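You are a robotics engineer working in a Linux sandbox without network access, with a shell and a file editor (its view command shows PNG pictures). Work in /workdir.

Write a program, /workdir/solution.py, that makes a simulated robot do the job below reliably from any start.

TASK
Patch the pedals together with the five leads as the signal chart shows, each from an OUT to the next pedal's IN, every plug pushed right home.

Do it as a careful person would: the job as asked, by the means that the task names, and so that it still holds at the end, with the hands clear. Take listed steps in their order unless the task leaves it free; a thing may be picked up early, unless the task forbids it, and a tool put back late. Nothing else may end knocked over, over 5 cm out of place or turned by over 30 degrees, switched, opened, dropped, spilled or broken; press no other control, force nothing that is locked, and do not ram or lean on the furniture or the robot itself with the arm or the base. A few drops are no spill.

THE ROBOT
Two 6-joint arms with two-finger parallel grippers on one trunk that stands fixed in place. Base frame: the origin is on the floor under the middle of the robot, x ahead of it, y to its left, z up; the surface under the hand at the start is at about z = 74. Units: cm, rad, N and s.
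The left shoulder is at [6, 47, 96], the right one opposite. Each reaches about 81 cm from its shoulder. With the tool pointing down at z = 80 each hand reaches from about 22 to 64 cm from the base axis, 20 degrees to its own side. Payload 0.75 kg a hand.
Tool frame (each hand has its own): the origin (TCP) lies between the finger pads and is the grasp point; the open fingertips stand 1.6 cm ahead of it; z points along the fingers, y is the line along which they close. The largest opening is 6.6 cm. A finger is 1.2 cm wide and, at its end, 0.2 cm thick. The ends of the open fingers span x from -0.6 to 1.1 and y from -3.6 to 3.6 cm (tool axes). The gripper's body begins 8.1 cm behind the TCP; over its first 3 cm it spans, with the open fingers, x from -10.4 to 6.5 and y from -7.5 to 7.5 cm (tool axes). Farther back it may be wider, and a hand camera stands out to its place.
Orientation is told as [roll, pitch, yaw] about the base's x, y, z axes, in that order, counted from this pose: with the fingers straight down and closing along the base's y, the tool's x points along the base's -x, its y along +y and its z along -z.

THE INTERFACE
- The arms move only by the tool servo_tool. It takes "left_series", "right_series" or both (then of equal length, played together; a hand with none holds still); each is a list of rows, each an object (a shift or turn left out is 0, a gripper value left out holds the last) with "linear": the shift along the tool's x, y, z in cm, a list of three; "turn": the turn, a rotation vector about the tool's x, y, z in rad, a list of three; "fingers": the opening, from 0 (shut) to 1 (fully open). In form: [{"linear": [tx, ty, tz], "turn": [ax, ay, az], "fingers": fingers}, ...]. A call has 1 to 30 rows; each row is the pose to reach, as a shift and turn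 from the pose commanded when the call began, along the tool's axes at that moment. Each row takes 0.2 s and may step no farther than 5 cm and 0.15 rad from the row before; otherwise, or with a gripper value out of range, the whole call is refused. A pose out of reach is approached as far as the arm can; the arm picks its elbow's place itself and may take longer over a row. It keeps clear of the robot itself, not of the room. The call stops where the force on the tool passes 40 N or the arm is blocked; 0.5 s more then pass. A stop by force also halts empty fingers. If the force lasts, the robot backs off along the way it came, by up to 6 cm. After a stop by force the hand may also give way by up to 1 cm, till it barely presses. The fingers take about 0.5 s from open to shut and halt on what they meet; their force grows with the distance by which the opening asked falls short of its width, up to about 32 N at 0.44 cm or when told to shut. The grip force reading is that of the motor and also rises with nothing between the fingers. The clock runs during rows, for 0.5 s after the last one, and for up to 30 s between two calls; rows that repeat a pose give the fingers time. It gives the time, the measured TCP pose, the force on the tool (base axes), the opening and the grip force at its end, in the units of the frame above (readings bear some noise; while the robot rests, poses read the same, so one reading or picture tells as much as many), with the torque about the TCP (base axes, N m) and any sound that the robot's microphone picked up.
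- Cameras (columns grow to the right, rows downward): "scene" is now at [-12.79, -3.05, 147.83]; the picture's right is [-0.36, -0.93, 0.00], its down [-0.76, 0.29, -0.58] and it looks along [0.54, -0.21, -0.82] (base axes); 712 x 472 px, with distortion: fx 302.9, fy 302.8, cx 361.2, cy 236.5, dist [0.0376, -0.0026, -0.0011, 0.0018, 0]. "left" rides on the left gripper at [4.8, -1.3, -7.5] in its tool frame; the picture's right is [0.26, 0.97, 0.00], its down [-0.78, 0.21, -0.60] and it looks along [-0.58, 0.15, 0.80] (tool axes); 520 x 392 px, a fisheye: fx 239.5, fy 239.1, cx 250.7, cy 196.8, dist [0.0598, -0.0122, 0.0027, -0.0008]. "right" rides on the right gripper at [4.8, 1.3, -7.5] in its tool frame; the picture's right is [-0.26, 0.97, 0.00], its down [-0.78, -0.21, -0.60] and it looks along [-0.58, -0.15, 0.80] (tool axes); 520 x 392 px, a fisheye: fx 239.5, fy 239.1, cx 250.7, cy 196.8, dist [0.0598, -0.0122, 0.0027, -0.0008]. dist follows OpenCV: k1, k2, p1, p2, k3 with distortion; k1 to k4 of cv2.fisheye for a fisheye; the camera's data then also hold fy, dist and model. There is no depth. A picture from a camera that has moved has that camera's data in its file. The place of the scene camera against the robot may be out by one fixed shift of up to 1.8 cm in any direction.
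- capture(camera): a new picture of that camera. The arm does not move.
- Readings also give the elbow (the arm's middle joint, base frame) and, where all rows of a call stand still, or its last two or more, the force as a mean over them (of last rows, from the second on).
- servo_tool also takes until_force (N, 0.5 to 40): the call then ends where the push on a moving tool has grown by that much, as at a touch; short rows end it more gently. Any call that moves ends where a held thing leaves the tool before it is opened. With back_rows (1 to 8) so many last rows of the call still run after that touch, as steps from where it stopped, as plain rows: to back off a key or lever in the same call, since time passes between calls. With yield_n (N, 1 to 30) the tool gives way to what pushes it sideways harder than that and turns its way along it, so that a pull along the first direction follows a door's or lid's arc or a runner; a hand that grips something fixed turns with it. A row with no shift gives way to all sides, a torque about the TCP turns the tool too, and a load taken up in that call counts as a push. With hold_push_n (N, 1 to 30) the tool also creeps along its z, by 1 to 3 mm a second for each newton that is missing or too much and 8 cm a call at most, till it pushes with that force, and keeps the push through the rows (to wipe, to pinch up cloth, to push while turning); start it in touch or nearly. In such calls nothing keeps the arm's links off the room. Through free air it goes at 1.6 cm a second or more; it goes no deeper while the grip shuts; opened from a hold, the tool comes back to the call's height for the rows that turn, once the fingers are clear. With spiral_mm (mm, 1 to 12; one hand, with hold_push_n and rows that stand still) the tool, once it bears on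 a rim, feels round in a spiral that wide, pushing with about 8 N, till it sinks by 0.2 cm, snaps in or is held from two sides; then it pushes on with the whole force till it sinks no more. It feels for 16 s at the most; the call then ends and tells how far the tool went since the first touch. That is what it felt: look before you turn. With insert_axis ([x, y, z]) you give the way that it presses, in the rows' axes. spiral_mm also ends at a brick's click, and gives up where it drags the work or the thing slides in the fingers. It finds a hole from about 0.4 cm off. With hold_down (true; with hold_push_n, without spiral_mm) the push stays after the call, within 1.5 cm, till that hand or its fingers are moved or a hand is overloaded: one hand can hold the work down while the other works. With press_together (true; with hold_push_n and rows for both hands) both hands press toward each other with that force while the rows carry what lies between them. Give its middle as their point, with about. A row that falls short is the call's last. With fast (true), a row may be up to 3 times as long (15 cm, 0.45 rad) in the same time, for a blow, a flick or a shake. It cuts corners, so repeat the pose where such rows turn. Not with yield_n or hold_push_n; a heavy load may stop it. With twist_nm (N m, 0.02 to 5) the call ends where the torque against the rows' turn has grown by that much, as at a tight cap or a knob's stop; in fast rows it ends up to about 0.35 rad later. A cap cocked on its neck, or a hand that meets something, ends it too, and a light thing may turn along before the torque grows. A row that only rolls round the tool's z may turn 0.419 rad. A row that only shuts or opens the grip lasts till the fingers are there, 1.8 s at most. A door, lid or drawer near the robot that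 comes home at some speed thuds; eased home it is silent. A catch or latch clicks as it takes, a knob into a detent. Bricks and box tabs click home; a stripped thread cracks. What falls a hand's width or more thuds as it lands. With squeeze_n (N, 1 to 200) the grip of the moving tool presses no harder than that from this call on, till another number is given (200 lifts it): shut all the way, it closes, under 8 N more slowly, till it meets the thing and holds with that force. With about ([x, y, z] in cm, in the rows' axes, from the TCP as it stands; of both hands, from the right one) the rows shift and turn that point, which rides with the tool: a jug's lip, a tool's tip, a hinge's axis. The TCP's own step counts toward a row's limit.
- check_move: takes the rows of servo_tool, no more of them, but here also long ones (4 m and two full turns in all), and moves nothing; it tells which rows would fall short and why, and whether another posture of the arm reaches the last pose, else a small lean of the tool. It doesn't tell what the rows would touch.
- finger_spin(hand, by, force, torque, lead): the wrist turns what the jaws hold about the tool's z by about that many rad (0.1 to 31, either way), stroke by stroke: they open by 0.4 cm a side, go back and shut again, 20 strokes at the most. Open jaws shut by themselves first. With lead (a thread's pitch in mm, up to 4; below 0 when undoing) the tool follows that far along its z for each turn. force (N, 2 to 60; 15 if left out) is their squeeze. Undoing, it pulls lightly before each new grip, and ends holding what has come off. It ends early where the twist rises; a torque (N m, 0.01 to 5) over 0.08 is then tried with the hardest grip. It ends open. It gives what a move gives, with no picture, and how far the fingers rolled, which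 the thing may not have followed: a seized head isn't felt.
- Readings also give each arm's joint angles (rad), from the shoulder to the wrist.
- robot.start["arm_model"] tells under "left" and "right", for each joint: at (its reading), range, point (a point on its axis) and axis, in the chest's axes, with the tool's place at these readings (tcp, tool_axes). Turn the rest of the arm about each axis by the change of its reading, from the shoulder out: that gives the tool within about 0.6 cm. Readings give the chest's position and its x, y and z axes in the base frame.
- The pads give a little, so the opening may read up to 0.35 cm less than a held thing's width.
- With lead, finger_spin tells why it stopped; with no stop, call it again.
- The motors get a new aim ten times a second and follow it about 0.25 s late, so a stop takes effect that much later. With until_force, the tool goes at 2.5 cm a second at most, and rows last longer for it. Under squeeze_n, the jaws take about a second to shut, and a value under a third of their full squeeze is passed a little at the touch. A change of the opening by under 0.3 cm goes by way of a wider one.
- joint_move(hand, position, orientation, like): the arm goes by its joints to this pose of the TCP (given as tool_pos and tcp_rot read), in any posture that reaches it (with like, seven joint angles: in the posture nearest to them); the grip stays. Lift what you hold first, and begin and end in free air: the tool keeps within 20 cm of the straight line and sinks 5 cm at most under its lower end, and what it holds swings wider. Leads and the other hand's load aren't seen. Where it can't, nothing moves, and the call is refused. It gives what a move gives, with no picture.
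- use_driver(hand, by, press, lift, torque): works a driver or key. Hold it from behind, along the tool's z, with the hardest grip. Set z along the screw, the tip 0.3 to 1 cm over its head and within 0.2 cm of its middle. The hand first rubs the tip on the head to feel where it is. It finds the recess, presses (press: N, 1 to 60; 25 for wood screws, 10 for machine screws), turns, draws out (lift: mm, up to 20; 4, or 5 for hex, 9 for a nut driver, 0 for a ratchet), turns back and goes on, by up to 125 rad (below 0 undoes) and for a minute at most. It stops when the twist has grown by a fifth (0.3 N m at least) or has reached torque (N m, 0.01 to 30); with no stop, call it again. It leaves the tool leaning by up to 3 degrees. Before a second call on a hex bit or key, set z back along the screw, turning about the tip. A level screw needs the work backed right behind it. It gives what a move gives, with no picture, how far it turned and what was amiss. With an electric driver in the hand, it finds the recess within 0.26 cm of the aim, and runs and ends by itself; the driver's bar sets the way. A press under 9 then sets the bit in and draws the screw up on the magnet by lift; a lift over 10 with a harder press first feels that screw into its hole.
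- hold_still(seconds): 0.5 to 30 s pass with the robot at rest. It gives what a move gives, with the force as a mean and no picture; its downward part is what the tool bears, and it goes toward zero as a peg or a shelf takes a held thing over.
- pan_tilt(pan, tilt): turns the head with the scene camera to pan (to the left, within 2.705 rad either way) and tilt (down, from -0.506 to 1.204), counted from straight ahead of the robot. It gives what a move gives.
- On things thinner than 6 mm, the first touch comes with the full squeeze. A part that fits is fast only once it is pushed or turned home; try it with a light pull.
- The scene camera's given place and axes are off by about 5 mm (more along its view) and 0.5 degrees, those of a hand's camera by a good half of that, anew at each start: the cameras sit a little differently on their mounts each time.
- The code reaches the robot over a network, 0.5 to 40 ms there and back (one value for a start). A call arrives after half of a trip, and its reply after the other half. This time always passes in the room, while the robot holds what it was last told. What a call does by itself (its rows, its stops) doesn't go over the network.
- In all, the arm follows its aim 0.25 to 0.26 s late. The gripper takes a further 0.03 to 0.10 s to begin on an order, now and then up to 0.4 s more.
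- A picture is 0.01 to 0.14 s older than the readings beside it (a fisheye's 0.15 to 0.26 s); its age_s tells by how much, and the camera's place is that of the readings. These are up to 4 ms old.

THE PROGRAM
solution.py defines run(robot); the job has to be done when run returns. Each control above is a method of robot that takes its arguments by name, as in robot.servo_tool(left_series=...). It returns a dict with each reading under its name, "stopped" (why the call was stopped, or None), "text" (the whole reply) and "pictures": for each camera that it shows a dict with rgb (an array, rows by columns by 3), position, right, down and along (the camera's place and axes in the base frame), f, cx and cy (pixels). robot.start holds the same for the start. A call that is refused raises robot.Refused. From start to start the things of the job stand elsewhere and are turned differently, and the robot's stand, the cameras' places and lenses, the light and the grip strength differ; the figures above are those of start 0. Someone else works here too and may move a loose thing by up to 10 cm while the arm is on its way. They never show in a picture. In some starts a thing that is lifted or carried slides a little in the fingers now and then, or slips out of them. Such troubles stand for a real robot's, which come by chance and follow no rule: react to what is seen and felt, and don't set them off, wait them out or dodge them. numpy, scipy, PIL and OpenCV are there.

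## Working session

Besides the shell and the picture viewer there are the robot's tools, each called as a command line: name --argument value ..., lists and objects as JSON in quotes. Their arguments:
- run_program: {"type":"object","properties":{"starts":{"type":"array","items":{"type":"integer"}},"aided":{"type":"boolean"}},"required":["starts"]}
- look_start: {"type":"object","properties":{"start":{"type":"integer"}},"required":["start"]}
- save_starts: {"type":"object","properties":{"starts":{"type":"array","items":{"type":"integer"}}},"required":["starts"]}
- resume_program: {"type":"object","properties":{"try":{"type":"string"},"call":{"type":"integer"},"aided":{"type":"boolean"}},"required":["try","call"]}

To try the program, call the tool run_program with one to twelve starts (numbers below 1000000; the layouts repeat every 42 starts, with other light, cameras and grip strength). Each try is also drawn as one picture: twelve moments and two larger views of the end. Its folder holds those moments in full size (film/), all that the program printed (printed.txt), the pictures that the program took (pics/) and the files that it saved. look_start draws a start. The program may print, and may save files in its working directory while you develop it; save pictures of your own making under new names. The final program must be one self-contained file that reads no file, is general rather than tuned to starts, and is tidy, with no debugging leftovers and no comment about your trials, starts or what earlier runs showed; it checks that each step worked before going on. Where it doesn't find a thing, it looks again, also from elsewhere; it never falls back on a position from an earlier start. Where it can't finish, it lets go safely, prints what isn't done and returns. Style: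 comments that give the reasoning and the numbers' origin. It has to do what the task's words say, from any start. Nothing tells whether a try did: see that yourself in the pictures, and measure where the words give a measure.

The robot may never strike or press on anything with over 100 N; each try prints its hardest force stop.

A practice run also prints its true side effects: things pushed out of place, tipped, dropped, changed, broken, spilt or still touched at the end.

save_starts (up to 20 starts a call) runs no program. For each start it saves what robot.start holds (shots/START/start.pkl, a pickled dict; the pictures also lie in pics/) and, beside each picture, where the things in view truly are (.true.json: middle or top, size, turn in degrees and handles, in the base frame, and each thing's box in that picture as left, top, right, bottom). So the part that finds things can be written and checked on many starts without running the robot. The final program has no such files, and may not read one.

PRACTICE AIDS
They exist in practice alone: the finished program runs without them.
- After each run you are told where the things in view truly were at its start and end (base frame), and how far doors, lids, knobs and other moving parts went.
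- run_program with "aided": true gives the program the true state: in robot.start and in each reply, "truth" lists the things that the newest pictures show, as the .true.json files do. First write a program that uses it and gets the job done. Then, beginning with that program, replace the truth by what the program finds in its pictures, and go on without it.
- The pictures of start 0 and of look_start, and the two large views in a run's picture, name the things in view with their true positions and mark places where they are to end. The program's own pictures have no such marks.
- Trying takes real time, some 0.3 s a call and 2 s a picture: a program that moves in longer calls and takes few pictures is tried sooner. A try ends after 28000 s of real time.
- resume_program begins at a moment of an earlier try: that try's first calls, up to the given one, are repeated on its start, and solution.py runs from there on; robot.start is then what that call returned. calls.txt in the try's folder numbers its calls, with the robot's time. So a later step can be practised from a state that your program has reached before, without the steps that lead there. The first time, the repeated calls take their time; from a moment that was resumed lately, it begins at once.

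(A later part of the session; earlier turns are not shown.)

```bash
cd /workdir && cat src/a_head.py src/b_vision.py
```

```text
"""Patch six pedals together with five leads, in the order that the signal chart shows.

The head camera reads the chart and finds the board and the plugs. Each arm is then calibrated on the
jacks, since its true pose is some degrees off its readings. Plug by plug: grip the barrel where it
lies (the table sets it level), line it up with the jack in the hand's camera, push till it snaps home,
let go and check it. Units are cm, rad and N; names that end in _deg are degrees.
"""
import contextlib
import copy
import functools
import itertools

import cv2
import numpy as np
from scipy.optimize import least_squares, linear_sum_assignment
from scipy.spatial.transform import Rotation

UP = np.array([0., 0., 1.])
TABLE_Z = 74.
FULL_OPENING = 6.6

# The plug, along its axis from its middle: 7 long, of which 3 go into the jack.
PLUG_RADIUS = .65
TIP = 3.5
HOME_DEPTH = 3.
GRIP = -1.5  # on the barrel, with the fingers clear of the pedal when the plug is home
LEAD_LENGTH = 37.  # from the middle of one plug to that of the other

# The board: six pedals in a row, with IN on the left and OUT on the right of the face toward the robot.
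PEDAL_PITCH = 9.2
JACK_SIDE = 1.8
JACK_HEIGHT = 4.6
BOARD_DEPTH = 11.8
BOARD_LENGTH = 57.

# Paints in middling light. Only their ratios count, so that exposure and colour cast drop out.
WOOD, METAL, RUBBER = (77, 61, 47), (205, 200, 190), (36, 34, 32)
LEADS = {'red': (160, 58, 50), 'yellow': (180, 147, 50), 'blue': (55, 84, 138),
         'white': (190, 185, 170), 'green': (54, 114, 68)}
PEDALS = {'TUNER': (125, 120, 102), 'FUZZ': (122, 34, 26), 'CHORUS': (31, 59, 94),
          'DRIVE': (132, 95, 12), 'REVERB': (66, 44, 80), 'ECHO': (34, 72, 40)}
RING, HOLE = (88, 79, 69), (26, 24, 20)


class Trouble(Exception):
    """A step did not work; the text tells what was seen or felt."""


# ---------------------------------------------------------------- geometry

def turned(vector):
    return cv2.Rodrigues(np.asarray(vector, float))[0]


def turn_of(matrix):
    return Rotation.from_matrix(matrix).as_rotvec()


def ahead(heading):
    """The level unit vector at this heading (or one for each of several headings)."""
    return np.stack([np.cos(heading), np.sin(heading), 0 * np.asarray(heading)], -1)


def leftward(heading):
    return ahead(np.asarray(heading) + np.pi / 2)


def wrapped(angle):
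    return (angle + np.pi) % (2 * np.pi) - np.pi


def span(low, high, step):
    """Evenly spaced values from low to high, about one step apart."""
    return np.linspace(low, high, int(round(abs(high - low) / step)) + 1)


def grid(*axes):
    return np.array(list(itertools.product(*axes)), float)


# ---------------------------------------------------------------- pictures and template matching

def tint(rgb):
    """Red against green, blue against yellow, and brightness, all as logarithms.

    Light then only adds a constant. Brightness gets less weight, as shadows and glare upset it, and
    the 8 levels added keep the grain of dark pixels down.
    """
    r, g, b = np.moveaxis(np.log(np.asarray(rgb, np.float32) + 8), -1, 0)
    return np.stack([r - g, b - (r + g) / 2, .2 * (r + g + b)], -1)


class View:
    """A picture with its camera's pose. The fourth channel is 1 where the room can be seen."""

    def __init__(self, picture):
        self.lens = picture
        self.eye = np.array(picture['position'], float)
        self.axes = np.array([picture['right'], picture['down'], picture['along']], float).T
        rows, columns = np.indices(picture['rgb'].shape[:2])
        lit = np.hypot(columns - picture['cx'], rows - picture['cy']) < 1.17 * picture['f']  # a fisheye's circle
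        self.image = np.dstack([tint(picture['rgb']), lit | (picture['model'] != 'fisheye')]).astype(np.float32)

    def project(self, points, eye=None, axes=None):
        eye, axes = (self.eye, self.axes) if eye is None else (eye, axes)
        x, y, z = np.moveaxis((points - eye) @ axes, -1, 0)
        k = self.lens['dist']
        if self.lens['model'] == 'fisheye':
            radius = np.hypot(x, y) + 1e-9
            angle = np.arctan2(radius, z)
            a2 = angle * angle
            scale = angle * (1 + a2 * (k[0] + a2 * (k[1] + a2 * (k[2] + a2 * k[3])))) / radius
            x, y = x * scale, y * scale
        else:
            x, y = x / np.maximum(z, 1), y / np.maximum(z, 1)
            r2 = x * x + y * y
            scale = 1 + r2 * (k[0] + r2 * (k[1] + r2 * k[4]))
            x, y = (x * scale + 2 * k[2] * x * y + k[3] * (r2 + 2 * x * x),
                    y * scale + 2 * k[3] * x * y + k[2] * (r2 + 2 * y * y))
        return np.stack([x * self.lens['f'] + self.lens['cx'], y * self.lens['fy'] + self.lens['cy']], -1)

    def sample(self, points):
        """The picture at a two-dimensional array of points of the room."""
        return cv2.remap(self.image, self.project(points).astype(np.float32), None, cv2.INTER_LINEAR)

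    def silhouette(self, corners):
        """The pixels that the convex body with these corners covers. Its edges bend in the picture."""
        share = np.linspace(0, 1, 6)[:, None, None, None]
        edges = (share * corners[:, None] + (1 - share) * corners[None]).reshape(-1, 3)
        # The lens model would fold what lies behind the camera back into the picture.
        edges = edges[(edges - self.eye) @ self.axes[:, 2] > .05 * np.linalg.norm(edges - self.eye, axis=1)]
        covered = np.zeros(self.image.shape[:2], np.uint8)
        if len(edges):
            cv2.fillConvexPoly(covered, cv2.convexHull(np.rint(8 * self.project(edges)).astype(np.int32)), 1, shift=3)
        return covered

    def hide(self, corners):
        self.image[self.silhouette(corners) > 0, 3] = 0

    def hide_long(self, corners):
        """Hide a box that is long from left to right slice by slice, as its outline is not convex in a fisheye."""
        ends = corners[np.argsort(corners[:, 1])].reshape(2, -1, 3)
        faces = np.linspace(*(end[np.lexsort(end.T[::2])] for end in ends), 13)
        for near, far in zip(faces, faces[1:]):
            self.hide(np.vstack([near, far]))


def likeness(seen, template):
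    """Correlation (at most 1) of each row of samples with the template, over what can be seen.

    The floors under the variances make faint or mostly hidden matches score low.
    """
    w = seen[..., 3] / len(template)
    share = w.sum(1, keepdims=True) + 1e-6
    weighted = seen[..., :3] * w[..., None]
    sum_seen, sum_template = weighted.sum(1), w @ template
    both = weighted.reshape(len(w), -1) @ template.ravel() - (sum_seen * sum_template / share).sum(1)
    spread = np.einsum('mnc,mnc->m', weighted, seen[..., :3]) - (sum_seen ** 2 / share).sum(1)
    own = w @ (template ** 2).sum(1) - (sum_template ** 2 / share).sum(1)
    return both / np.sqrt((spread + .004) * (own + .1 * template.var(0).sum()))


def climb(score, starts, steps, halvings=3):
    """The best of some starting poses, bettered by a pattern search: (pose, its score)."""
    starts = np.atleast_2d(starts)
    values = np.concatenate([score(part) for part in np.array_split(starts, len(starts) // 500 + 1)])
    best, value = starts[values.argmax()], values.max()
    pattern = grid(*[(0, -step, step) if step else (0,) for step in steps])
    for _ in range(4 * halvings):
        values = score(best + pattern)
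        best, value = best + pattern[values.argmax()], values.max()
        if values.argmax() == 0:
            pattern, halvings = pattern / 2, halvings - 1
            if not halvings:
                break
    return best, float(value)


def laid(poses, points):
    """Points given as (ahead, left, up), put down at each of the poses (x, y, z, heading)."""
    poses = np.atleast_2d(poses)
    frames = np.stack([ahead(poses[:, 3]), leftward(poses[:, 3]), np.tile(UP, (len(poses), 1))], 1)
    return poses[:, None, :3] + points @ frames


def cells(low, high, step):
    """Where to draw a template from low to high: three times as finely as it is sampled."""
    count = 3 * int(round((high - low) / step))
    return low + (np.arange(count) + .5) * (high - low) / count


def thinned(drawn):
    return drawn[1::3, 1::3].reshape(-1, drawn.shape[-1]).astype(np.float32)


def as_seen(drawn, pixel):
    """The tints of a drawing as a camera gives them: it blurs colour more than brightness.

    pixel is the size of one of the camera's pixels in cells of the drawing.
    """
    tints = tint(cv2.GaussianBlur(drawn, None, max(.7 * pixel, 1), borderType=cv2.BORDER_REPLICATE))
    tints[..., :2] = cv2.GaussianBlur(tints, None, 1.2 * pixel, borderType=cv2.BORDER_REPLICATE)[..., :2]
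    return thinned(tints)


def paint_map(tints, paint, ground):
    """How much each pixel is of this paint rather than of the ground, from 0 to 1."""
    wanted, seen = tint(paint) - tint(WOOD), tints[..., :3] - ground
    weights = np.array([1, 1, 1.5 if np.hypot(*tint(paint)[:2]) < .25 else .1], np.float32)
    wanted, seen = wanted * weights, seen * weights
    along = seen @ wanted / (wanted @ wanted)
    aside = np.linalg.norm(seen - along[..., None] * wanted, axis=-1) / np.linalg.norm(wanted)
    return np.clip(1.8 * along - 2 * aside, 0, 1)


# ---------------------------------------------------------------- plugs

def plug_template(eye, pose, lead, step):
    """Sample points on the level plane through a plug's axis, and the tints that the eye sees there."""
    parts = ((.5, TIP, .32, METAL), (-.1, .5, PLUG_RADIUS, METAL), (-3.5, -.1, PLUG_RADIUS, LEADS[lead]),
             (-4.5, -3.5, .42, RUBBER), (-7, -4.5, .23, LEADS[lead]))
    along, aside = np.meshgrid(cells(-5.8, 4.8, step), cells(-1.25, 1.25, step))
    offset = eye - pose[:3]
    eye_along, eye_aside = offset @ ahead(pose[3]), offset @ leftward(pose[3])
    drawn = np.tile(np.float32(WOOD), along.shape + (1,))
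    for height in span(-.6, .6, .1):
        at = along + (eye_along - along) * height / offset[2]
        radius = np.hypot(aside + (eye_aside - aside) * height / offset[2], height)
        for back, front, limit, paint in parts:
            drawn[(at > back) & (at <= front) & (radius < limit)] = paint
    return thinned(np.dstack([along, aside, 0 * along])), as_seen(drawn, 3 * np.linalg.norm(offset) / 270 / step)


def only_lead(view, lead, points):
    """A copy of the view in which other paint counts as hidden. Most of the points must show bare table.

    What belongs to the lead has the hue of its paint, of grey or of the table, or a mix of two of them.
    """
    table = view.sample(points[None])[0]
    table = table[table[:, 3] >= table[:, 3].max(), :2]
    hue = view.image[..., :2] - np.median(table, 0)
    grey, own = (tint(METAL) - tint(WOOD))[:2], 1.5 * (tint(LEADS[lead]) - tint(WOOD))[:2]
    foreign = np.inf
    for start, way in [(0, grey)] + [(0, own), (grey, own - grey)] * (lead != 'white'):
        nearest = start + np.clip((hue - start) @ way / (way @ way), 0, 1)[..., None] * way
        foreign = np.minimum(foreign, np.linalg.norm(hue - nearest, axis=-1))
    result = copy.copy(view)
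    result.image = np.dstack([view.image[..., :3], view.image[..., 3] * np.clip(2 - foreign / .15, 0, 1)])
    return result


def behind(pose):
    """Points of the table behind a plug, where a hand's camera sees it past the fingers."""
    return laid(np.r_[pose[:2], TABLE_Z, pose[3]], grid(span(-9, 0, .5), span(-6, 6, .5), [0]))[0]


def plug_scorer(view, points, template):
    """A function that scores the poses of a plug. It loses much by a hidden barrel, a little by a hidden shaft."""
    along, aside = points[:, 0], np.abs(points[:, 1])
    barrel, shaft = (np.abs(along + 1.8) < 1.5) & (aside < .5), (np.abs(along - 2) < 1.5) & (aside < .35)

    def score(poses):
        seen = view.sample(laid(poses, points))
        shown = np.minimum(1.6 * seen[:, barrel, 3].mean(1), 1) ** .5 * (.8 + .2 * seen[:, shaft, 3].mean(1))
        return shown * likeness(seen, template)

    return score


def match_plug(view, lead, pose, reach, swing, step, fine):
    """The plug of this lead within reach and swing of the pose: (pose, score)."""
    shifts = span(-reach, reach, .4)
    starts = pose + grid(shifts, shifts, [0], span(-swing, swing, .15))
    pose, _ = climb(plug_scorer(view, *plug_template(view.eye, pose, lead, step)), starts, (.2, .2, 0, .06), 2)
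    return climb(plug_scorer(view, *plug_template(view.eye, pose, lead, fine)), pose, (.1, .1, 0, .03))


def rival_score(view, pose):
    """How well a coloured plug fits where a white one seems to lie. Metal and glare can pass for white."""
    back = np.r_[pose[:3] - 1.6 * ahead(pose[3]), pose[3]]
    rivals = [match_plug(only_lead(view, lead, behind(pose)), lead, back, 1.6, 0, .3, .2)
              for lead in LEADS if lead != 'white']
    return max(score * (abs((rival - pose)[:3] @ leftward(pose[3])) < .6) for rival, score in rivals)


def match_bent(view, pose, looks, starts, steps):
    """A plug off the table, near a level pose: ((ahead, left, swing, nod), score).

    It swings and nods about the place where it is gripped. looks are (points, tints), matched together.
    """
    def score(changes):
        shift, bend = np.insert(changes[:, None, :2], 2, 0, -1), np.insert(changes[:, None, 2:], 0, 0, -1)
        return np.mean([likeness(view.sample(laid(pose, points + shift + (points[:, :1] - GRIP) * bend)), tints)
                        for points, tints in looks], 0)

    return climb(score, starts, steps)


def plug_corners(pose, front=TIP):
    """Two boxes, around a plug's barrel and around its shaft."""
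    return [laid(pose, grid(ends, (-half, half), (-half, half)))[0]
            for ends, half in (((-4.5, .5), .62), ((.5, front), .33))]


def find_plugs(view, lead, low, high):
    """Likely plugs of a lead on the table between two corners, best first, as (pose, score)."""
    step = .25
    x, y = np.meshgrid(span(low[0], high[0], step), span(low[1], high[1], step))
    table = np.dstack([x, y, np.full(x.shape, TABLE_Z + PLUG_RADIUS)])
    seen, view = view.sample(table), only_lead(view, lead, table[::6, ::6].reshape(-1, 3))
    # The table's own tint varies with the light, so it is taken from the 8 cm around each place.
    levels = np.clip((seen[::2, ::2, :3] - tint(WOOD)) * 80 + 128, 0, 255).astype(np.uint8)
    ground = cv2.resize((cv2.medianBlur(levels, 17) - np.float32(128)) / 80 + tint(WOOD), x.shape[::-1])
    paint = paint_map(seen, LEADS[lead], ground) * seen[..., 3]
    blobs = cv2.GaussianBlur(paint, None, 2.5) - cv2.GaussianBlur(paint, None, 8)
    found = []
    for _ in range(16 if lead == 'white' else 6):  # the metal of all ten plugs passes for white
        peak = np.unravel_index(blobs.argmax(), blobs.shape)
        if blobs[peak] < .08:
            break
        blobs[np.hypot(x - x[peak], y - y[peak]) < 1.8] = 0
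        # The blob is the barrel, whose middle lies 1.8 behind the plug's.
        headings = span(-np.pi, np.pi, .17)[1:]
        barrel = np.array([x[peak], y[peak], TABLE_Z + PLUG_RADIUS])
< truncated lines 325-348 >
...)] + [paint_map(seen, LEADS[lead], ground) * lit for lead in leads], 0)
    paints = [cv2.GaussianBlur(np.float32(owner == k), None, 1.2) for k in (1, 2)]

    def both_ways(paint, angle, length):
        shift = np.rint(length / step * ahead(angle)[1::-1]).astype(int)
        return np.minimum(np.roll(paint, shift, (0, 1)), np.roll(paint, -shift, (0, 1)))

    # The upper cable runs through the point, and the lower one shows on both sides, at an angle to it.
    angles, scores = span(0, np.pi, .1)[1:], []
    for above, below in (paints, paints[::-1]):
        through = [np.minimum(above, both_ways(above, angle, .8)) for angle in angles]
        broken = np.array([np.maximum(both_ways(below, angle, .8), both_ways(below, angle, 1.3)) for angle in angles])
        scores.append(np.max([np.minimum(through[k], broken[np.abs(np.sin(angles - angle)) > .35].max(0))
                              for k, angle in enumerate(angles)], 0) - below)
    scores, found = np.array(scores), []
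    while scores.max() > .5:
        upper, *peak = np.unravel_index(scores.argmax(), scores.shape)
        point = np.array([x[tuple(peak)], y[tuple(peak)]])
        found.append((leads[upper], leads[1 - upper], point))
        distance = np.hypot(x - point[0], y - point[1])
        scores[upper, distance < 2] = scores[1 - upper, distance < 1] = 0
    return found


def free_grip(view, pose, failed):
    """Where on a plug's barrel, and how wide open, the fingertips come down on the bare table.

    Returns (place along the plug, opening, area of other plugs and cables that is still in the way).
    """
    along, aside = np.meshgrid(span(-5, 1, .1), span(-3, 3, .1))
    points = np.dstack([along, aside, 0 * along])
    seen = view.sample(laid(pose, points.reshape(-1, 3)).reshape(points.shape))
    ground = np.median(seen[(np.abs(aside) > .8) & (seen[..., 3] > 0), :3], 0)
    busy = np.max([paint_map(seen, paint, ground) for paint in LEADS.values()], 0) * seen[..., 3] > .5
    choices = []
    for place, opening in grid((GRIP + .3, GRIP, GRIP - .4, GRIP - .8, GRIP - 1.2), (2.5, 2, 1.6)):
        under = (np.abs(along - place) < .9) & (np.abs(aside) > .85) & (np.abs(aside) < opening / 2 + .5)
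        area = .01 * np.sum(busy & under)
        choices.append((area + .05 * abs(place - GRIP) - .06 * opening + .2 * failed.count(place), place, opening, area))
    return min(choices)[1:]


# ---------------------------------------------------------------- the board and the chart

class Board:
    """The row of pedals. Its pose is that of the middle of the line of jacks, facing into them.

    Jack 2k is the IN and jack 2k + 1 the OUT of the k-th pedal from the left.
    """

    def __init__(self, pose, pedals):
        self.pose, self.pedals = np.array(pose, float), pedals

    @staticmethod
    def offset(jack):
        return (2.5 - jack // 2) * PEDAL_PITCH + JACK_SIDE * (1 - 2 * (jack % 2))

    def jack(self, jack):
        return self.pose[:3] + self.offset(jack) * leftward(self.pose[3])

    def local(self, points):
        """Points as (past the jacks, to the left, above them)."""
        return (points - self.pose[:3]) @ np.array([ahead(self.pose[3]), leftward(self.pose[3]), UP]).T

    def covers(self, point):
        depth, left, _ = self.local(point)
        return -1 < depth < BOARD_DEPTH and abs(left) < BOARD_LENGTH / 2

    def corners(self, margin=0.):
        half = BOARD_LENGTH / 2 + margin
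        box = grid((-margin, BOARD_DEPTH + margin), (-half, half), (-JACK_HEIGHT, 3.2))
        return laid(self.pose, box)[0]

    def plug(self, jack, depth=HOME_DEPTH, left=0., up=0.):
        """The pose of a plug whose tip is this deep in a jack, and so much to its left and above it."""
        return np.r_[laid(self.pose, np.array([[depth - TIP, self.offset(jack) + left, up]]))[0, 0], self.pose[3]]

    def name(self, jack):
        return f"{self.pedals[jack // 2]} {('IN', 'OUT')[jack % 2]}"


def match_board(view, board):
    """The board near a rough pose, as the head camera sees its pedals' faces and tops: (board, score)."""
    points, paints = [], []
    outline = [(.2, b, b > -.9) for b in span(-2.1, 2.7, .6)] + [(a, 3.1, True) for a in span(1, 10, 1.5)]
    for (depth, height, painted), aside in itertools.product(outline, span(-27.6, 27.6, .4)):
        pedal = int(np.clip(3 - aside / PEDAL_PITCH, 0, 5))
        inside = abs(aside - (2.5 - pedal) * PEDAL_PITCH) < 3.4
        points.append((depth, aside, height))
        paints.append(PEDALS[board.pedals[pedal]] if painted and inside else RUBBER)
    points, template = np.array(points), tint(paints)
    shifts = span(-3, 3, 1.5)
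    pose, score = climb(lambda poses: likeness(view.sample(laid(poses, points)), template),
                        board.pose + grid(shifts, shifts, [0], span(-.09, .09, .06)), (.5, .5, .8, .016), 4)
    return Board(pose, board.pedals), score


def follow_board(view, board, first_view, first_board, reach):
    """Where the pedals' tops have got to since the first picture: (board, score). No lead hides them."""
    points = grid(span(-.2, BOARD_DEPTH, .6), span(-BOARD_LENGTH / 2, BOARD_LENGTH / 2, .6), [3.1])
    template = first_view.sample(laid(first_board.pose, points))[0, :, :3]
    shifts = span(-reach, reach, 1.5)
    pose, score = climb(lambda poses: likeness(view.sample(laid(poses, points)), template),
                        board.pose + grid(shifts, shifts, [0], span(-reach, reach, 2) * .03), (.5, .5, 0, .016), 5)
    return Board(pose, board.pedals), score


def find_board(view):
    """Search the table for six painted tops in a row, and tell the pedals by their paint: (board, score)."""
    step, best = .46, (-np.inf,)
    pitch = round(PEDAL_PITCH / step)
    along, aside = np.meshgrid(span(-22, 22, step), np.arange(130, -131, -1) * step, indexing='ij')
    for heading in span(-.4, .4, .05):
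        origin = np.array([52, 0, TABLE_Z + JACK_HEIGHT, heading])
        points = np.dstack([along, aside, np.full(along.shape, 3.1)])
        seen = view.sample(laid(origin, points.reshape(-1, 3)).reshape(points.shape))
        ground = np.median(seen[:along.shape[0] // 3, 60:-60, :3], (0, 1))
        fits = []
        for paint in PEDALS.values():
            painted = paint_map(seen, paint, ground) * seen[..., 3]
            top = cv2.blur(painted, (13, 28))
            fits.append(top - np.maximum(np.roll(top, pitch, 1), np.roll(top, -pitch, 1)) * .7)
        slots = np.stack([np.array(fits)[..., k * pitch:along.shape[1] - (5 - k) * pitch] for k in range(6)])
        total = slots.max(1).sum(0) + slots.max(0).sum(0)
        row, column = np.unravel_index(total.argmax(), total.shape)
        if total[row, column] > best[0]:
            middle = laid(origin, np.array([[along[row, 0] - 4, aside[0, column] - 2.5 * PEDAL_PITCH, 0]]))
            best = total[row, column], np.r_[middle[0, 0], heading], slots[..., row, column]
    order = linear_sum_assignment(-best[2])[1]
    return match_board(view, Board(best[1], [list(PEDALS)[k] for k in order]))


def read_chart(view, board):
    """The pedals in the chart's order, or None if it can't be made out.

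    The chart stands behind the board. It has two rows of three boxes, to be read like text, each in
    its pedal's paint; the white pedal's box is bare paper, so it is the one left over.
    """
    view.hide(board.corners(.5))
    step = .4
    height, aside = np.meshgrid(span(30, -8, step), span(38, -38, step), indexing='ij')
    points = np.dstack([np.full(height.shape, 23.), aside, height])
    seen = view.sample(laid(board.pose, points.reshape(-1, 3)).reshape(points.shape))
    ground = tint(PEDALS['TUNER'])
    paper = (np.linalg.norm(seen[..., :2] - ground[:2], axis=-1) < .2) * seen[..., 3]
    boxes = {}
    for name, paint in PEDALS.items():
        wanted = (tint(paint) - ground)[:2]
        if not wanted.any():
            continue
        along = (seen[..., :2] - ground[:2]) @ wanted / (wanted @ wanted)
        off = np.linalg.norm(seen[..., :2] - ground[:2] - along[..., None] * wanted, axis=-1)
        painted = np.clip(2 * along - 5 * off / np.linalg.norm(wanted), 0, 1) * seen[..., 3]
        # A box is about 11 by 8 and has paper around it, unlike a bench top of the same paint.
        fit = cv2.blur(painted, (25, 17)) - 1.5 * cv2.blur(painted, (55, 41))
        fit *= cv2.blur(paper.astype(np.float32), (55, 41)) > .25
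        peak = np.unravel_index(fit.argmax(), fit.shape)
        if fit[peak] < .15:
            return None
        boxes[name] = np.array([-height[peak], -aside[peak]])
    places = np.array(list(boxes.values()))
    size = np.ptp(places, axis=0)
    places = (places - places.min(0)) / np.maximum(size, 1) * (1, 2)
    slots = (np.rint(places) @ (3, 1)).astype(int).tolist()
    if len(set(slots)) < 5 or np.abs(places - np.rint(places)).max() > .35 or size[0] < 6:
        return None
    bare = next(name for name in PEDALS if name not in boxes)
    return [dict(zip(slots, boxes)).get(slot, bare) for slot in range(6)]


def face_template(eye, board, pedal, low, high, step):
    """Points between two corners (left, up) of a pedal's face, from its middle, and their tints."""
    name = board.pedals[pedal]
    eye = board.local(eye) - (0, (2.5 - pedal) * PEDAL_PITCH, 0)
    aside, height = np.meshgrid(cells(low[0], high[0], step), cells(low[1], high[1], step))

    def deeper(depth):
        return aside + (eye[1] - aside) * depth / eye[0], height + (eye[2] - height) * depth / eye[0]

    # The samples lie in the plane of the rings, which stand 0.2 proud of the face.
    a, b = deeper(.2)
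    paint = np.float32(PEDALS[name])
    ink = np.float32(RUBBER if name in ('TUNER', 'DRIVE') else PEDALS['TUNER'])
    cover = .35 * (np.abs(a) < .32 * len(name)) * (np.abs(b - 2.2) < .37)
    for label, middle, half in (('IN', JACK_SIDE, .43), ('OUT', -JACK_SIDE, .92)):
        letters = cv2.putText(np.zeros((60, 140), np.uint8), label, (10, 50), cv2.FONT_HERSHEY_SIMPLEX, 1.5, 255, 7)
        left, top, width, tall = cv2.boundingRect(letters)
        where = np.dstack([left + width * (middle + half - a) / (2 * half), top + tall * (1.63 - b) / .63])
        cover = cover + cv2.remap(letters, where.astype(np.float32), None, cv2.INTER_LINEAR) / 255
    drawn = (paint + cover[..., None] * (ink - paint)).astype(np.float32)
    drawn[(np.abs(a) > 3.35) | (b < -.9)] = HOLE
    for depth in (.2, .1, 0):
        a, b = deeper(depth)
        drawn[np.hypot(np.abs(a) - JACK_SIDE, b) < .7] = RING
    drawn[np.hypot(np.abs(aside) - JACK_SIDE, height) < .32] = HOLE
    points = np.dstack([0 * aside, aside + (2.5 - pedal) * PEDAL_PITCH, height])
    return thinned(points), as_seen(drawn, 3 * np.linalg.norm(eye) / 240 / step)


def match_face(view, board, pedal, low, high, step, start, reach):
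    """The shift (left, up) at which a part of a pedal's face fits best: (shift, score)."""
    points, template = face_template(view.eye, board, pedal, low, high, step)

    def score(shifts):
        return likeness(view.sample(laid(board.pose, points + np.c_[0 * shifts[:, 0], shifts][:, None])), template)

    shifts = span(-reach, reach, 1.7 * step)
    return climb(score, start + grid(shifts, shifts), (step, step), 4)


def find_jacks(view, board, reach, filled=()):
    """The jacks in a hand's picture, within reach of where they should be: {jack: (pixel, its doubt)}.

    A free jack is told by its ring, a filled one less exactly by the whole face of its pedal.
    """
    found = {}
    for pedal in range(6):
        sight = (board.jack(2 * pedal) + board.jack(2 * pedal + 1)) / 2 - view.eye
        distance = np.linalg.norm(sight)
        if min(sight @ ahead(board.pose[3]), sight @ view.axes[:, 2]) < .5 * distance or distance > 32:
            continue
        shift, score = match_face(view, board, pedal, (-3.9, -1.6), (3.9, 2.8), .25, np.zeros(2), reach)
        for jack, middle in ((2 * pedal, JACK_SIDE), (2 * pedal + 1, -JACK_SIDE)):
            if jack in filled and score > .6:
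                found[jack] = view.project(board.jack(jack) + shift @ (leftward(board.pose[3]), UP)), 3.
            elif jack not in filled and score > .45:
                fine, fit = match_face(view, board, pedal, (middle - 1.3, -1.1), (middle + 1.3, 1.8), .1, shift, .35)
                ring = board.jack(jack) + fine @ (leftward(board.pose[3]), UP)
                around = ring + grid((-.4, .4), (-.4, .4), (-.4, .4))
                if fit > .6 and view.sample(around[None])[..., 3].mean() > .7:
                    found[jack] = view.project(ring), .7
    return found


def fit_board(view, board, rings):
    """The board, slid on the table so that its jacks fall on the rings that were found."""
    def moved(change):
        return Board(board.pose + (change[0], change[1], 0, change[2]), board.pedals)

    def misses(change):
        seen = [(view.project(moved(change).jack(jack)) - pixel) / doubt for jack, (pixel, doubt) in rings.items()]
        return np.r_[np.ravel(seen), change / (2, 2, .02)]

    return moved(least_squares(misses, np.zeros(3), loss='soft_l1').x)


# ---------------------------------------------------------------- the fingers

# Cuts through a finger as its camera sees it, in tool axes: z, from x to x, and from y to y beyond the pad.
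FINGER = ((1.7, -.15, .75, 0, .17), (-2.5, -1.55, 1.5, .43, 2.35), (-4.3, -2.2, 2.65, .68, 2.5),
          (-7.9, -2.95, 1.65, .78, 2.8))


def finger_pieces(opening, side):
    cuts = [[(x, side * (opening / 2 + y), z) for x in (front, back) for y in (inner, outer)]
            for z, front, back, inner, outer in FINGER]
    return [np.array(lower + upper) for lower, upper in zip(cuts, cuts[1:])]


def camera_shift(views, openings):
    """How far a hand's camera truly sits from its given place, or None if the fingertips don't show.

    The two views, in tool axes, differ only in the opening, so their difference shows four fingertips.
    """
    change = cv2.GaussianBlur(views[0].image - views[1].image, None, .8)
    change = np.tanh(np.linalg.norm(change, axis=-1) / .15)
    view, tips, seen = views[0], [], []
    for opening, side in itertools.product(openings, (1, -1)):
        tips.append((FINGER[0][2], side * opening / 2, FINGER[0][0]))
        pixel = view.project(np.array(tips[-1]))
        u, v = np.rint(pixel).astype(int)
        wedge = cv2.GaussianBlur(np.float32(view.silhouette(finger_pieces(opening, side)[0])), None, 1)
        fit = cv2.matchTemplate(change[v - 42:v + 52, u - 52:u + 52], wedge[v - 12:v + 22, u - 22:u + 22],
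                                cv2.TM_CCOEFF_NORMED)
        seen.append(pixel + cv2.minMaxLoc(cv2.resize(fit, None, fx=4, fy=4, interpolation=cv2.INTER_CUBIC))[3]
                    / np.array(4) - 30.375)
    result = least_squares(lambda shift: (view.project(np.array(tips) - shift) - seen).ravel(), np.zeros(3))
    say('fingers', result.x, result.fun.round(1))  #D
    return result.x if np.abs(result.fun).max() < 3.5 else None
```

```bash
cd /workdir && sed -n 238,275p src/b_vision.py; cat src/c_arm.py src/d_plan.py
```

```text
    for _ in range(16 if lead == 'white' else 6):  # the metal of all ten plugs passes for white
        peak = np.unravel_index(blobs.argmax(), blobs.shape)
        if blobs[peak] < .08:
            break
        blobs[np.hypot(x - x[peak], y - y[peak]) < 1.8] = 0
        # The blob is the barrel, whose middle lies 1.8 behind the plug's.
        headings = span(-np.pi, np.pi, .17)[1:]
        barrel = np.array([x[peak], y[peak], TABLE_Z + PLUG_RADIUS])
        from_above = plug_template(barrel + np.linalg.norm(view.eye - barrel) * UP, np.r_[barrel, 0], lead, .35)
        starts = np.vstack([np.c_[barrel + a * ahead(headings) + b * leftward(headings), headings]
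                            for a, b in grid(span(.4, 3.2, .7), (-.35, 0, .35))])
        pose, _ = climb(plug_scorer(view, *from_above), starts, (.2, .2, 0, .08), 1)
        # Shaft and cable look alike from afar, so try it the other way round as well.
        reverse = np.r_[pose[:3] - 3.2 * ahead(pose[3]), wrapped(pose[3] + np.pi)]
        found += [match_plug(view, lead, pose, 0, 0, .3, .2), match_plug(view, lead, reverse, .4, 0, .3, .2)]
    found.sort(key=lambda match: -match[1])
    kept = []
    for pose, score in found:
        barrel = pose[:3] - 1.8 * ahead(pose[3])
        if all(np.linalg.norm(barrel - other[:3] + 1.8 * ahead(other[3])) > 1.3 for other, _ in kept):
            kept.append((pose, score))
    return kept


def crossings(view, leads, spot):
    """Where two leads' cables lie across each other around a spot of the table: [(upper, lower, point)]."""
    step = .1
    x, y = np.meshgrid(spot[0] + span(-12, 12, step), spot[1] + span(-12, 12, step))
    seen = view.sample(np.dstack([x, y, np.full(x.shape, TABLE_Z + .4)]))
    ground = np.median(seen[seen[..., 3] > 0, :3], 0)
    lit = seen[..., 3] * (seen[..., 2] > ground[2] - .05)  # black rubber has a bluish tint
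    owner = np.argmax([np.full(x.shape, .5)] + [paint_map(seen, LEADS[lead], ground) * lit for lead in leads], 0)
    paints = [cv2.GaussianBlur(np.float32(owner == k), None, 1.2) for k in (1, 2)]

    def both_ways(paint, angle, length):
        shift = np.rint(length / step * ahead(angle)[1::-1]).astype(int)
        return np.minimum(np.roll(paint, shift, (0, 1)), np.roll(paint, -shift, (0, 1)))


# ---------------------------------------------------------------- the arms

DOWN = np.diag([-1., 1., -1.])


def attitude(pitch, heading=0., roll=0.):
    """Tool axes with the fingers leaning ahead by pitch, rolled about the level line at that heading."""
    return turned(heading * UP) @ turned([roll, 0, 0]) @ turned([0, -pitch, 0]) @ DOWN


class Arm:
    """One arm, moved in the frame of the head camera's pictures.

    The motors read the joints a little wrong, and each joint stops short of its command by its friction.
    The first is calibrated once; the second is learnt from every free move and added to the commands.
    """
    JOINTS = [0, 1, 3, 4, 5, 6]  # the third of the seven readings is a joint that this arm does not have
    LEVERS = np.array([1, 1, 1, 20, 20, 20.])  # weighs turns against shifts: the tool is 20 cm from the wrist
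    STIFFNESS = np.array([150, 150, 230, 60, 60, 30.])  # N m / rad, from the sag under known pushes
    FRICTION = np.array([2.5, 17, 6.5, 4, 4, 3.5]) / 1000  # rad by which a joint trails its command
    SAG = np.array([1, -14, -4, -1, -1, 2]) / 1000  # rad by which its command must lead it against gravity
    REACH = 59.3  # from shoulder to wrist: a little short of the straight arm's 60.5

    def __init__(self, job, name):
        self.job, self.name, self.side = job, name, 1 if name == 'left' else -1
        model, chest = job.reply['arm_model'][name], np.array(job.reply['chest position'], float)
        self.zero, self.limits = np.array(model['at'])[self.JOINTS], np.array(model['range'])[self.JOINTS]
        self.limits[2, 0] = .4  # the elbow is straight at 0.3, and must not fold over to the other side
        self.pivots = np.array(model['point'])[self.JOINTS] + chest
        self.shafts = np.array(model['axis'])[self.JOINTS]
        self.shafts /= np.linalg.norm(self.shafts, axis=1, keepdims=True)
        self.tool = np.array(model['tcp']) + chest, Rotation.from_matrix(np.array(model['tool_axes']).T).as_matrix()
        self.joint_error, self.base_error = np.zeros(6), np.zeros(3)
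        (place, axes), camera = self.reading(), View(job.reply['pictures'][name])
        self.mount = (camera.eye - place) @ axes, axes.T @ camera.axes
        self.camera_shift, self.camera_turn = np.zeros(3), np.zeros(3)
        # Per joint: the middle and the half width of the band in which friction holds it, with covariance.
        self.band = np.c_[self.SAG, self.FRICTION]
        self.band_doubt = np.array([np.diag([.003, .2 * width]) ** 2 for width in self.FRICTION])
        self.command = self.reading()[0] + .45 * UP, attitude(0)
        self.touches = []  # the heights, against the calibration, at which the fingertips have met the table

    def get(self, key):
        return self.job.reply[f'{self.name}_{key}']

    def reading(self):
        axes = Rotation.from_euler('xyz', self.get('tcp_rot')).as_matrix() @ DOWN
        return np.array(self.get('tool_pos'), float), axes

    def forward(self, joints):
        """The tool's place and axes at these joint angles, and their Jacobian."""
        axes, shift, pivots, shafts = np.eye(3), np.zeros(3), [], []
        for pivot, shaft, angle in zip(self.pivots, self.shafts, joints - self.zero):
            pivots.append(axes @ pivot + shift)
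            shafts.append(axes @ shaft)
            axes = axes @ turned(shaft * angle)
            shift = pivots[-1] - axes @ pivot
        place = axes @ self.tool[0] + shift
        return place, axes @ self.tool[1], np.vstack([np.cross(shafts, place - pivots).T, np.array(shafts).T])

    def inverse(self, place, axes, joints):
        """The joint angles near the given ones that come closest to a pose, and the cm that are missing."""
        for _ in range(40):
            now, now_axes, jacobian = self.forward(joints)
            error = self.LEVERS * np.r_[place - now, turn_of(axes @ now_axes.T)]
            jacobian = self.LEVERS[:, None] * jacobian
            if np.linalg.norm(error) < 1e-4:
                break
            step = np.linalg.solve(jacobian.T @ jacobian + .05 * np.eye(6), jacobian.T @ error)
            joints = np.clip(joints + step * min(1, .4 / np.abs(step).max()), *self.limits.T)
        return joints, np.linalg.norm(error)

    def joints(self):
        return self.inverse(*self.reading(), np.array(self.get('joint angles'))[self.JOINTS])[0]

    def pose(self, joints=None):
        """Where the tool truly is, by the calibration."""
        place, axes, _ = self.forward((self.joints() if joints is None else joints) + self.joint_error)
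        return place + self.base_error, axes

    def joints_for(self, place, axes, near):
        return self.inverse(place - self.base_error, axes, near + self.joint_error)[0] - self.joint_error

    def camera(self, joints):
        place, axes = self.pose(joints)
        return place + axes @ (self.mount[0] + self.camera_shift), axes @ turned(self.camera_turn) @ self.mount[1]

    def view(self, picture):
        """A picture just taken by this hand, set at the camera's true pose and with the fingers masked."""
        view = View(picture)
        view.joints, (place, axes) = self.joints(), self.pose()
        view.eye, view.axes = self.camera(view.joints)
        for side in (1, -1):
            for piece in finger_pieces(self.get('opening') - .06, side):
                view.hide(place + piece @ axes.T)
        return view

    def calibrate(self, sightings):
        """Fit the arm's errors to (view, points of the room, their pixels); returns the typical miss in pixels.

        Each error is weighed against its likely size: the light wrist joints are the least true.
        """
        likely = np.r_[.015, .012, .012, .03, .03, .05, 1.5, 1.5, 1., .004, .004, .004]

        def misses(errors):
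            self.joint_error, self.base_error, self.camera_turn = np.split(errors * likely, (6, 9))
            return np.concatenate([(view.project(points, *self.camera(view.joints)) - pixels).ravel()
                                   for view, points, pixels in sightings])

        def robust(errors):
            miss = misses(errors) / .7
            return np.r_[miss / (1 + (miss / 2) ** 2) ** .25, errors]

        best = least_squares(robust, np.r_[self.joint_error, self.base_error, self.camera_turn] / likely).x
        return np.percentile(np.abs(misses(best)), 75)

    def wrist(self, place, axes):
        """From the shoulder to the wrist, for a pose of the tool."""
        return place - self.base_error - 20 * axes[:, 2] - self.pivots[1]

    def within_reach(self, place, axes):
        wrist = self.wrist(place, axes)
        return place - wrist * max(1 - self.REACH / np.linalg.norm(wrist), 0), axes

    def strain(self, place, axes, easy):
        """A cost for a pose: the arm rubs hard once it is stretched farther than easy, its wrist turns
        wildly as the tool lines up with the forearm, and its last joint ends at 3.05."""
        stretch = np.linalg.norm(self.wrist(place, axes))
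        if stretch > self.REACH - 1:
            return 100 + stretch
        joints, missing = self.inverse(place - self.base_error, axes, self.zero)
        excess = np.maximum([stretch - easy, .4 - joints[4], abs(joints[5]) - 2.5], 0)
        return excess ** 2 @ (.1, 100, 50) + 100 * (missing > .1)

    def bands(self, joints):
        """The friction bands in this posture. The shoulder sags and rubs more the farther the wrist is out."""
        out = np.linalg.norm(self.wrist(*self.pose(joints))[:2]) - 40
        return self.band + np.outer([0, out, 0, 0, 0, 0], (-.00048, .0004))

    def slack(self):
        """The command that just bears the arm's weight where it stands. The robot falls back on it after a stop."""
        joints = self.joints()
        return self.forward(joints + self.bands(joints)[:, 0])[:2]

    def play(self, commands, opening=None):
        """Send commanded poses as rows, with more put between them where a step is over a row's limit."""
        poses, (last, last_axes) = [], self.command
        for place, axes in commands:
            turn = turn_of(axes @ last_axes.T)
            count = int(max(np.linalg.norm(place - last) / 4.8, np.linalg.norm(turn) / .14)) + 1
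            poses += [(last + (place - last) * k / count, turned(turn * k / count) @ last_axes)
                      for k in range(1, count + 1)]
            last, last_axes = place, axes
        for first in range(0, len(poses), 30):
            origin, frame = self.command
            rows = [{'linear': ((place - origin) @ frame).tolist(), 'turn': turn_of(frame.T @ axes).tolist()}
                    for place, axes in poses[first:first + 30]]
            if opening is not None:
                rows[0]['fingers'] = min(opening / FULL_OPENING, 1.)
            reply = self.job.call('servo_tool', **{f'{self.name}_series': rows})
            self.command = poses[first:first + 30][-1]
            if reply['stopped'] or 'commanded pose is now' in reply['text']:
                self.command = self.slack()
            if reply['stopped']:
                break
        return reply

    def fingers(self, opening):
        return self.play([self.command] * 4, opening)

    def go(self, place, axes=None, via=(), speed=3., opening=None, free=True):
        """Move along straight lines through the poses in via, at speed cm a row, easing out at the end.

        A free move is one that should touch nothing.
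        """
        start = self.joints()
        last, last_axes = self.pose(start)
        axes = last_axes if axes is None else axes
        path, legs = [], list(via) + [(np.asarray(place, float), axes)]
        self.band_doubt += np.diag([1.5e-4, .5e-4]) ** 2 * (4 + np.sum((legs[-1][0] - last) ** 2))
        for number, (goal, goal_axes) in enumerate(legs, 1):
            turn = turn_of(goal_axes @ last_axes.T)
            if abs(start[5]) > 1.5 and np.sign(start[5]) * turn @ self.forward(start)[2][3:, 5] > 2:
                turn *= 1 - 2 * np.pi / np.linalg.norm(turn)  # the short way round leads into the last joint's end
            length = max(np.linalg.norm(goal - last), 30 * np.linalg.norm(turn), 1e-6)
            left = [0.]
            while left[-1] < length:
                left.append(left[-1] + (min(speed, .2 + .8 * left[-1]) if number == len(legs) else speed))
            for share in 1 - np.array(left[-2::-1]) / left[-1]:
                path.append(self.within_reach(last + (goal - last) * share, turned(turn * share) @ last_axes))
            last, last_axes = goal, goal_axes

        # A joint that has to move is commanded to the near edge of its band, less the doubt about that
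        # edge: falling short is put right by a small push more, whereas going back costs the whole band.
        joints, since, commands = start, start.copy(), []
        aim, way, travel = self.inverse(*self.command, start)[0], np.zeros(6), np.zeros(6)
        for pose in path:
            joints = self.joints_for(*pose, joints)
            bands = self.bands(joints)
            for j in np.flatnonzero(np.abs(joints - since) > np.array([.6, .6, .8, 1.5, 1.5, 3]) / 1000):
                change = joints[j] - since[j]
                travel[j] = abs(change) + (travel[j] if change * way[j] > 0 else 0)
                way[j], since[j] = np.sign(change), joints[j]
                edge = np.array([1, way[j]])
                aim[j] = joints[j] + edge @ bands[j] - .4 * way[j] * np.sqrt(edge @ self.band_doubt[j] @ edge)
            commands.append(self.forward(aim)[:2])
        reply = self.play(commands + commands[-1:], opening)
        if free and reply['stopped']:
            raise Trouble(f"the {self.name} arm was stopped: {reply['stopped']}")
        if free and np.linalg.norm(self.pose()[0] - path[-1][0]) > 2.5:
            self.command = self.slack()  # a command out of reach is dropped for the pose that the arm got to
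            raise Trouble(f'the {self.name} arm did not get to where it was sent')
        if free:
            end = self.joints()
            # Where two wrist axes nearly line up, the readings hardly tell their angles apart.
            noise = .02 * np.linalg.norm(np.linalg.pinv(self.LEVERS[:, None] * self.forward(end)[2], 1e-4), axis=1)
            for j in np.flatnonzero(way):
                direct = abs(travel[j] - abs(since[j] - start[j])) < 1e-4
                if direct or travel[j] > .015:
                    stuck = direct and way[j] * (end[j] - start[j]) < .0004
                    surprise = aim[j] - end[j] + .002 * way[j] * stuck - bands[j] @ (1, way[j])
                    if not stuck or surprise * way[j] > 0:
                        self.learn(j, way[j], surprise, noise[j])
        say(self.name, 'to', np.round(place, 1), 'err', (self.pose()[0] - place).round(2), 'rot', np.degrees(turn_of(self.pose()[1] @ axes.T)).round(1), 'dq', ((self.joints() - joints) * 1e3).round(0), 'way', way.astype(int), 'c', (self.band[:, 0] * 1e3).round(0), 'w', (self.band[:, 1] * 1e3).round(0), 'F', np.round(self.get('force')), reply['stopped'] or '')  #D
        return reply

    def learn(self, joint, way, surprise, noise):
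        """One Kalman step for a joint's friction band, from how much more it trailed than was expected."""
        edge, doubt = np.array([1, way]), self.band_doubt[joint]
        gain = doubt @ edge / (edge @ doubt @ edge + noise ** 2)
        sag, friction = self.SAG[joint], self.FRICTION[joint]
        self.band[joint] = np.clip(self.band[joint] + gain * surprise, (sag - .02, .5 * friction),
                                   (sag + .02, 1.8 * friction))
        doubt -= np.outer(gain, edge @ doubt)

    def pressing(self, place, axes, way, force, at):
        """The command for a pose reached along way, with a force borne at an offset from the tool."""
        joints = self.joints_for(place, axes, self.joints())
        jacobian, bands = self.forward(joints)[2], self.bands(joints)
        ways = np.clip(np.linalg.solve(jacobian, np.r_[way, 0, 0, 0]) / .002, -1, 1)
        give = jacobian.T @ np.r_[force, np.cross(at, force)] / 100 / self.STIFFNESS
        return self.forward(joints + bands[:, 0] + ways * bands[:, 1] + give)[:2]

    def press(self, place, axes, way, force=0., at=np.zeros(3)):
        """Glide toward a pose along way, with so much more force than it takes to move freely."""
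        (last, last_axes), (goal, goal_axes) = self.command, self.pressing(place, axes, way, force * way, at)
        turn = turn_of(goal_axes @ last_axes.T)
        return self.play([(last + (goal - last) * k, turned(turn * k) @ last_axes) for k in (.35, .7, 1, 1)])

    def relax(self):
        """Take the strain off whatever the tool touches."""
        return self.play([self.slack()] * 2)

    def holding(self):
        """Whether the fingers are shut on a barrel: 1.3 thick, less what the pads give."""
        return .9 < self.get('opening') < 1.38


# ---------------------------------------------------------------- planning

def body(pose):
    """Points along a plug, seen from above."""
    return pose[:2] + np.outer(span(-3, 3, 1), ahead(pose[3])[:2])


def cable(poses):
    """Roughly where a lead's cable runs, from plug to plug: two legs of 11 and, between them, a half circle."""
    first, last = (pose[:2] - 4.5 * ahead(pose[3])[:2] for pose in (poses[0], poses[-1]))
    heading = poses[0][3] + wrapped(poses[-1][3] - poses[0][3]) / 2
    apart = (first - last) @ leftward(heading)[:2]
    centre = (first + last) / 2 - np.sqrt(max(11 ** 2 - (abs(apart) / 2 - 2.6) ** 2, 0)) * ahead(heading)[:2]
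    bend = centre + 2.6 * ahead(heading + np.copysign(span(.5, 1.5, .1) * np.pi, apart))[:, :2]
    return np.vstack([np.linspace(first, bend[0], 15), bend[1:-1], np.linspace(bend[-1], last, 15)])


def outline(poses):
    return np.vstack([cable(poses)] + [body(pose) for pose in poses])


def share_along(poses, point):
    """How far along a lead's cable a point lies, from 0 at its first plug to 1 at its last."""
    distances = np.linalg.norm(cable(poses) - point, axis=1)
    return distances.argmin() / (len(distances) - 1)


def hindrance(points, pose, room):
    """From 0 to about room: how far these points come into the room that fingers need around a plug."""
    return max(room - np.linalg.norm(points[:, None] - body(pose), axis=-1).min(), 0) ** 2 / room


def splay(apart):
    """How far a loose plug turns away from the other of its lead when they are this far apart."""
    return np.sign(apart) * np.interp(abs(apart), (5, 8, 11, 15), (0, .25, .7, .9))


def landing(board, jack, pose):
    """Where the second plug of a lead gets to from this pose while the first is put into a jack.

    The cable is a springy U. If the first plug moves away sideways, it opens into a V and the second
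    stays back, at most 14.5 to the side. If not, the U shoves the second plug up to the board.
    """
    depth, left, height = board.local(pose[:3]) - (0, board.offset(jack), 0)
    apart = np.sign(left) * np.interp(abs(left), (0, 5, 7, 12, 18), (1, 8, 10.5, 12, 14.5))
    depth = np.interp(abs(left), (5, 7, 12, 18), (-4, *[min(.6 * depth - 2.3, -5)] * 2, -9.5))
    place = laid(board.pose, np.array([[depth, board.offset(jack) + apart, height]]))[0, 0]
    return np.r_[place, board.pose[3] + splay(apart)]


def side_of(first, second):
    """1 if the second plug lies to the left of the first, else -1."""
    return np.copysign(1, (second[:3] - first[:3]) @ leftward(first[3]))


def plan(board, links, done, plugs, crossed, tangled, failures):
    """Which plug of which untouched lead goes into which jack next: (lead, pose, jack, side to hoist to or 0).

    Any lead fits any link, so all orders are weighed by how free each plug will lie when its turn
    comes: of the leads still on the table, and of the finished ones that hang over it. Tangled leads
    are hoisted clear of the table; the others are drawn across it.
    """
    hanging = {link: outline([board.plug(jack) for jack in link]) for link in links}
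    lying = {lead: outline(poses) for lead, poses in plugs.items()}

    def snag(lead, plug, other):
        """A lead that lies on the lifted one slides off if it crosses near the tail, or near an end of its own."""
        shares = [abs(1 - plug - share_along(plugs[lead], point)) + .5 - abs(share_along(plugs[other], point) - .5)
                  for upper, lower, point in crossed if (upper, lower) == (other, lead)]
        return 20 * max(shares, default=0) ** 2

    @functools.cache
    def costs(lead, plug, link, jack):
        """The cost of this start in itself, and what each other lead and each other link adds to it."""
        first, second = plugs[lead][plug], plugs[lead][plug - 1]
        side = side_of(first, second)
        if lead in tangled:
            second = board.plug(jack, -17.5, 12.5 * side)  # where the hanging tail comes down
        left, other_left = (board.local(pose[:3])[1] - board.offset(jack) for pose in (first, second))
        landed = landing(board, jack, second)
        wrong_side = other_left * (board.offset(sum(link) - jack) - board.offset(jack)) < 0
        twisted = other_left * side <= 0
        own = .003 * left ** 2 + .2 * np.clip(9 - abs(other_left), 0, 5) ** 2 + 3 * wrong_side + 3 * twisted
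        dragged = [second + (landed - second) * share for share in (.33, .67)]

        def added(points, room):
            return (hindrance(points, first, room) + hindrance(points, landed, room + .5)
                    + .4 * max(hindrance(points, pose, room) for pose in dragged))

        return own + failures(lead, first), {
            **{other: added(lying[other], 2.5) + snag(lead, plug, other) for other in lying},
            **{other: added(hanging[other], 3.5) for other in links}}

    @functools.cache
    def best(leads, hung):
        choices = []
        for lead, link in itertools.product(leads, set(links) - hung):
            rest = best(leads - {lead}, hung | {link})[0]
            for plug, jack in itertools.product(range(len(plugs[lead])), link):
                own, added = costs(lead, plug, link, jack)
                choices.append((rest + own + sum(added[other] for other in (leads - {lead}) | hung), lead, plug, jack))
        return min(choices, default=(0.,))

    cost, lead, plug, jack = best(frozenset(plugs), frozenset(done))
    first, second = plugs[lead][plug], plugs[lead][plug - 1]
    say('plan', round(cost, 1), lead, plug, jack, 'HOIST' if lead in tangled else '', 'snag', [round(snag(lead, plug, o), 1) for o in plugs])  #D
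    return lead, first, jack, side_of(first, second) * (lead in tangled)


# The platform that the arms stand on, and points on the outside of a hand (tool axes).
PLATFORM = np.array([[-30, -70, 60], [18., 70, 83]])
HAND = np.vstack([grid((-10.4, -3, 6.5), (-2.5, 2.5), (-8.1, -11)), grid((-3, 3), (-7.5, -4, 4, 7.5), (-8.1, -11))]
                 + [np.linspace(piece[:4], piece[4:], 6).reshape(-1, 3)
                    for opening, side in grid((0, 1.4, 2.8), (1, -1)) for piece in finger_pieces(opening, side)])


def clearance(points, low, high):
    """The least distance of the points from a box, negative inside."""
    outside = np.maximum(low - points, points - high)
    return np.min(np.linalg.norm(np.maximum(outside, 0), axis=1) + np.minimum(outside.max(1), 0))


def grip_place(pose, axes, opening=0., along=GRIP):
    """Where the tool stands with its pads on a plug's barrel and its lowest fingertip level with its underside."""
    tips = grid((-.15, 1.05), (-opening / 2, opening / 2), [1.6]) @ axes.T
    height = pose[2] - PLUG_RADIUS - tips[:, 2].min()
    # The pads meet the barrel at the height of its axis, 0.45 to the camera's side of the tool's z.
    pad = axes @ (.45, 0, 0) + axes[:, 2] * (pose[2] - height - .45 * axes[2, 0]) / axes[2, 2]
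    return pose[:3] + along * ahead(pose[3]) - pad
```

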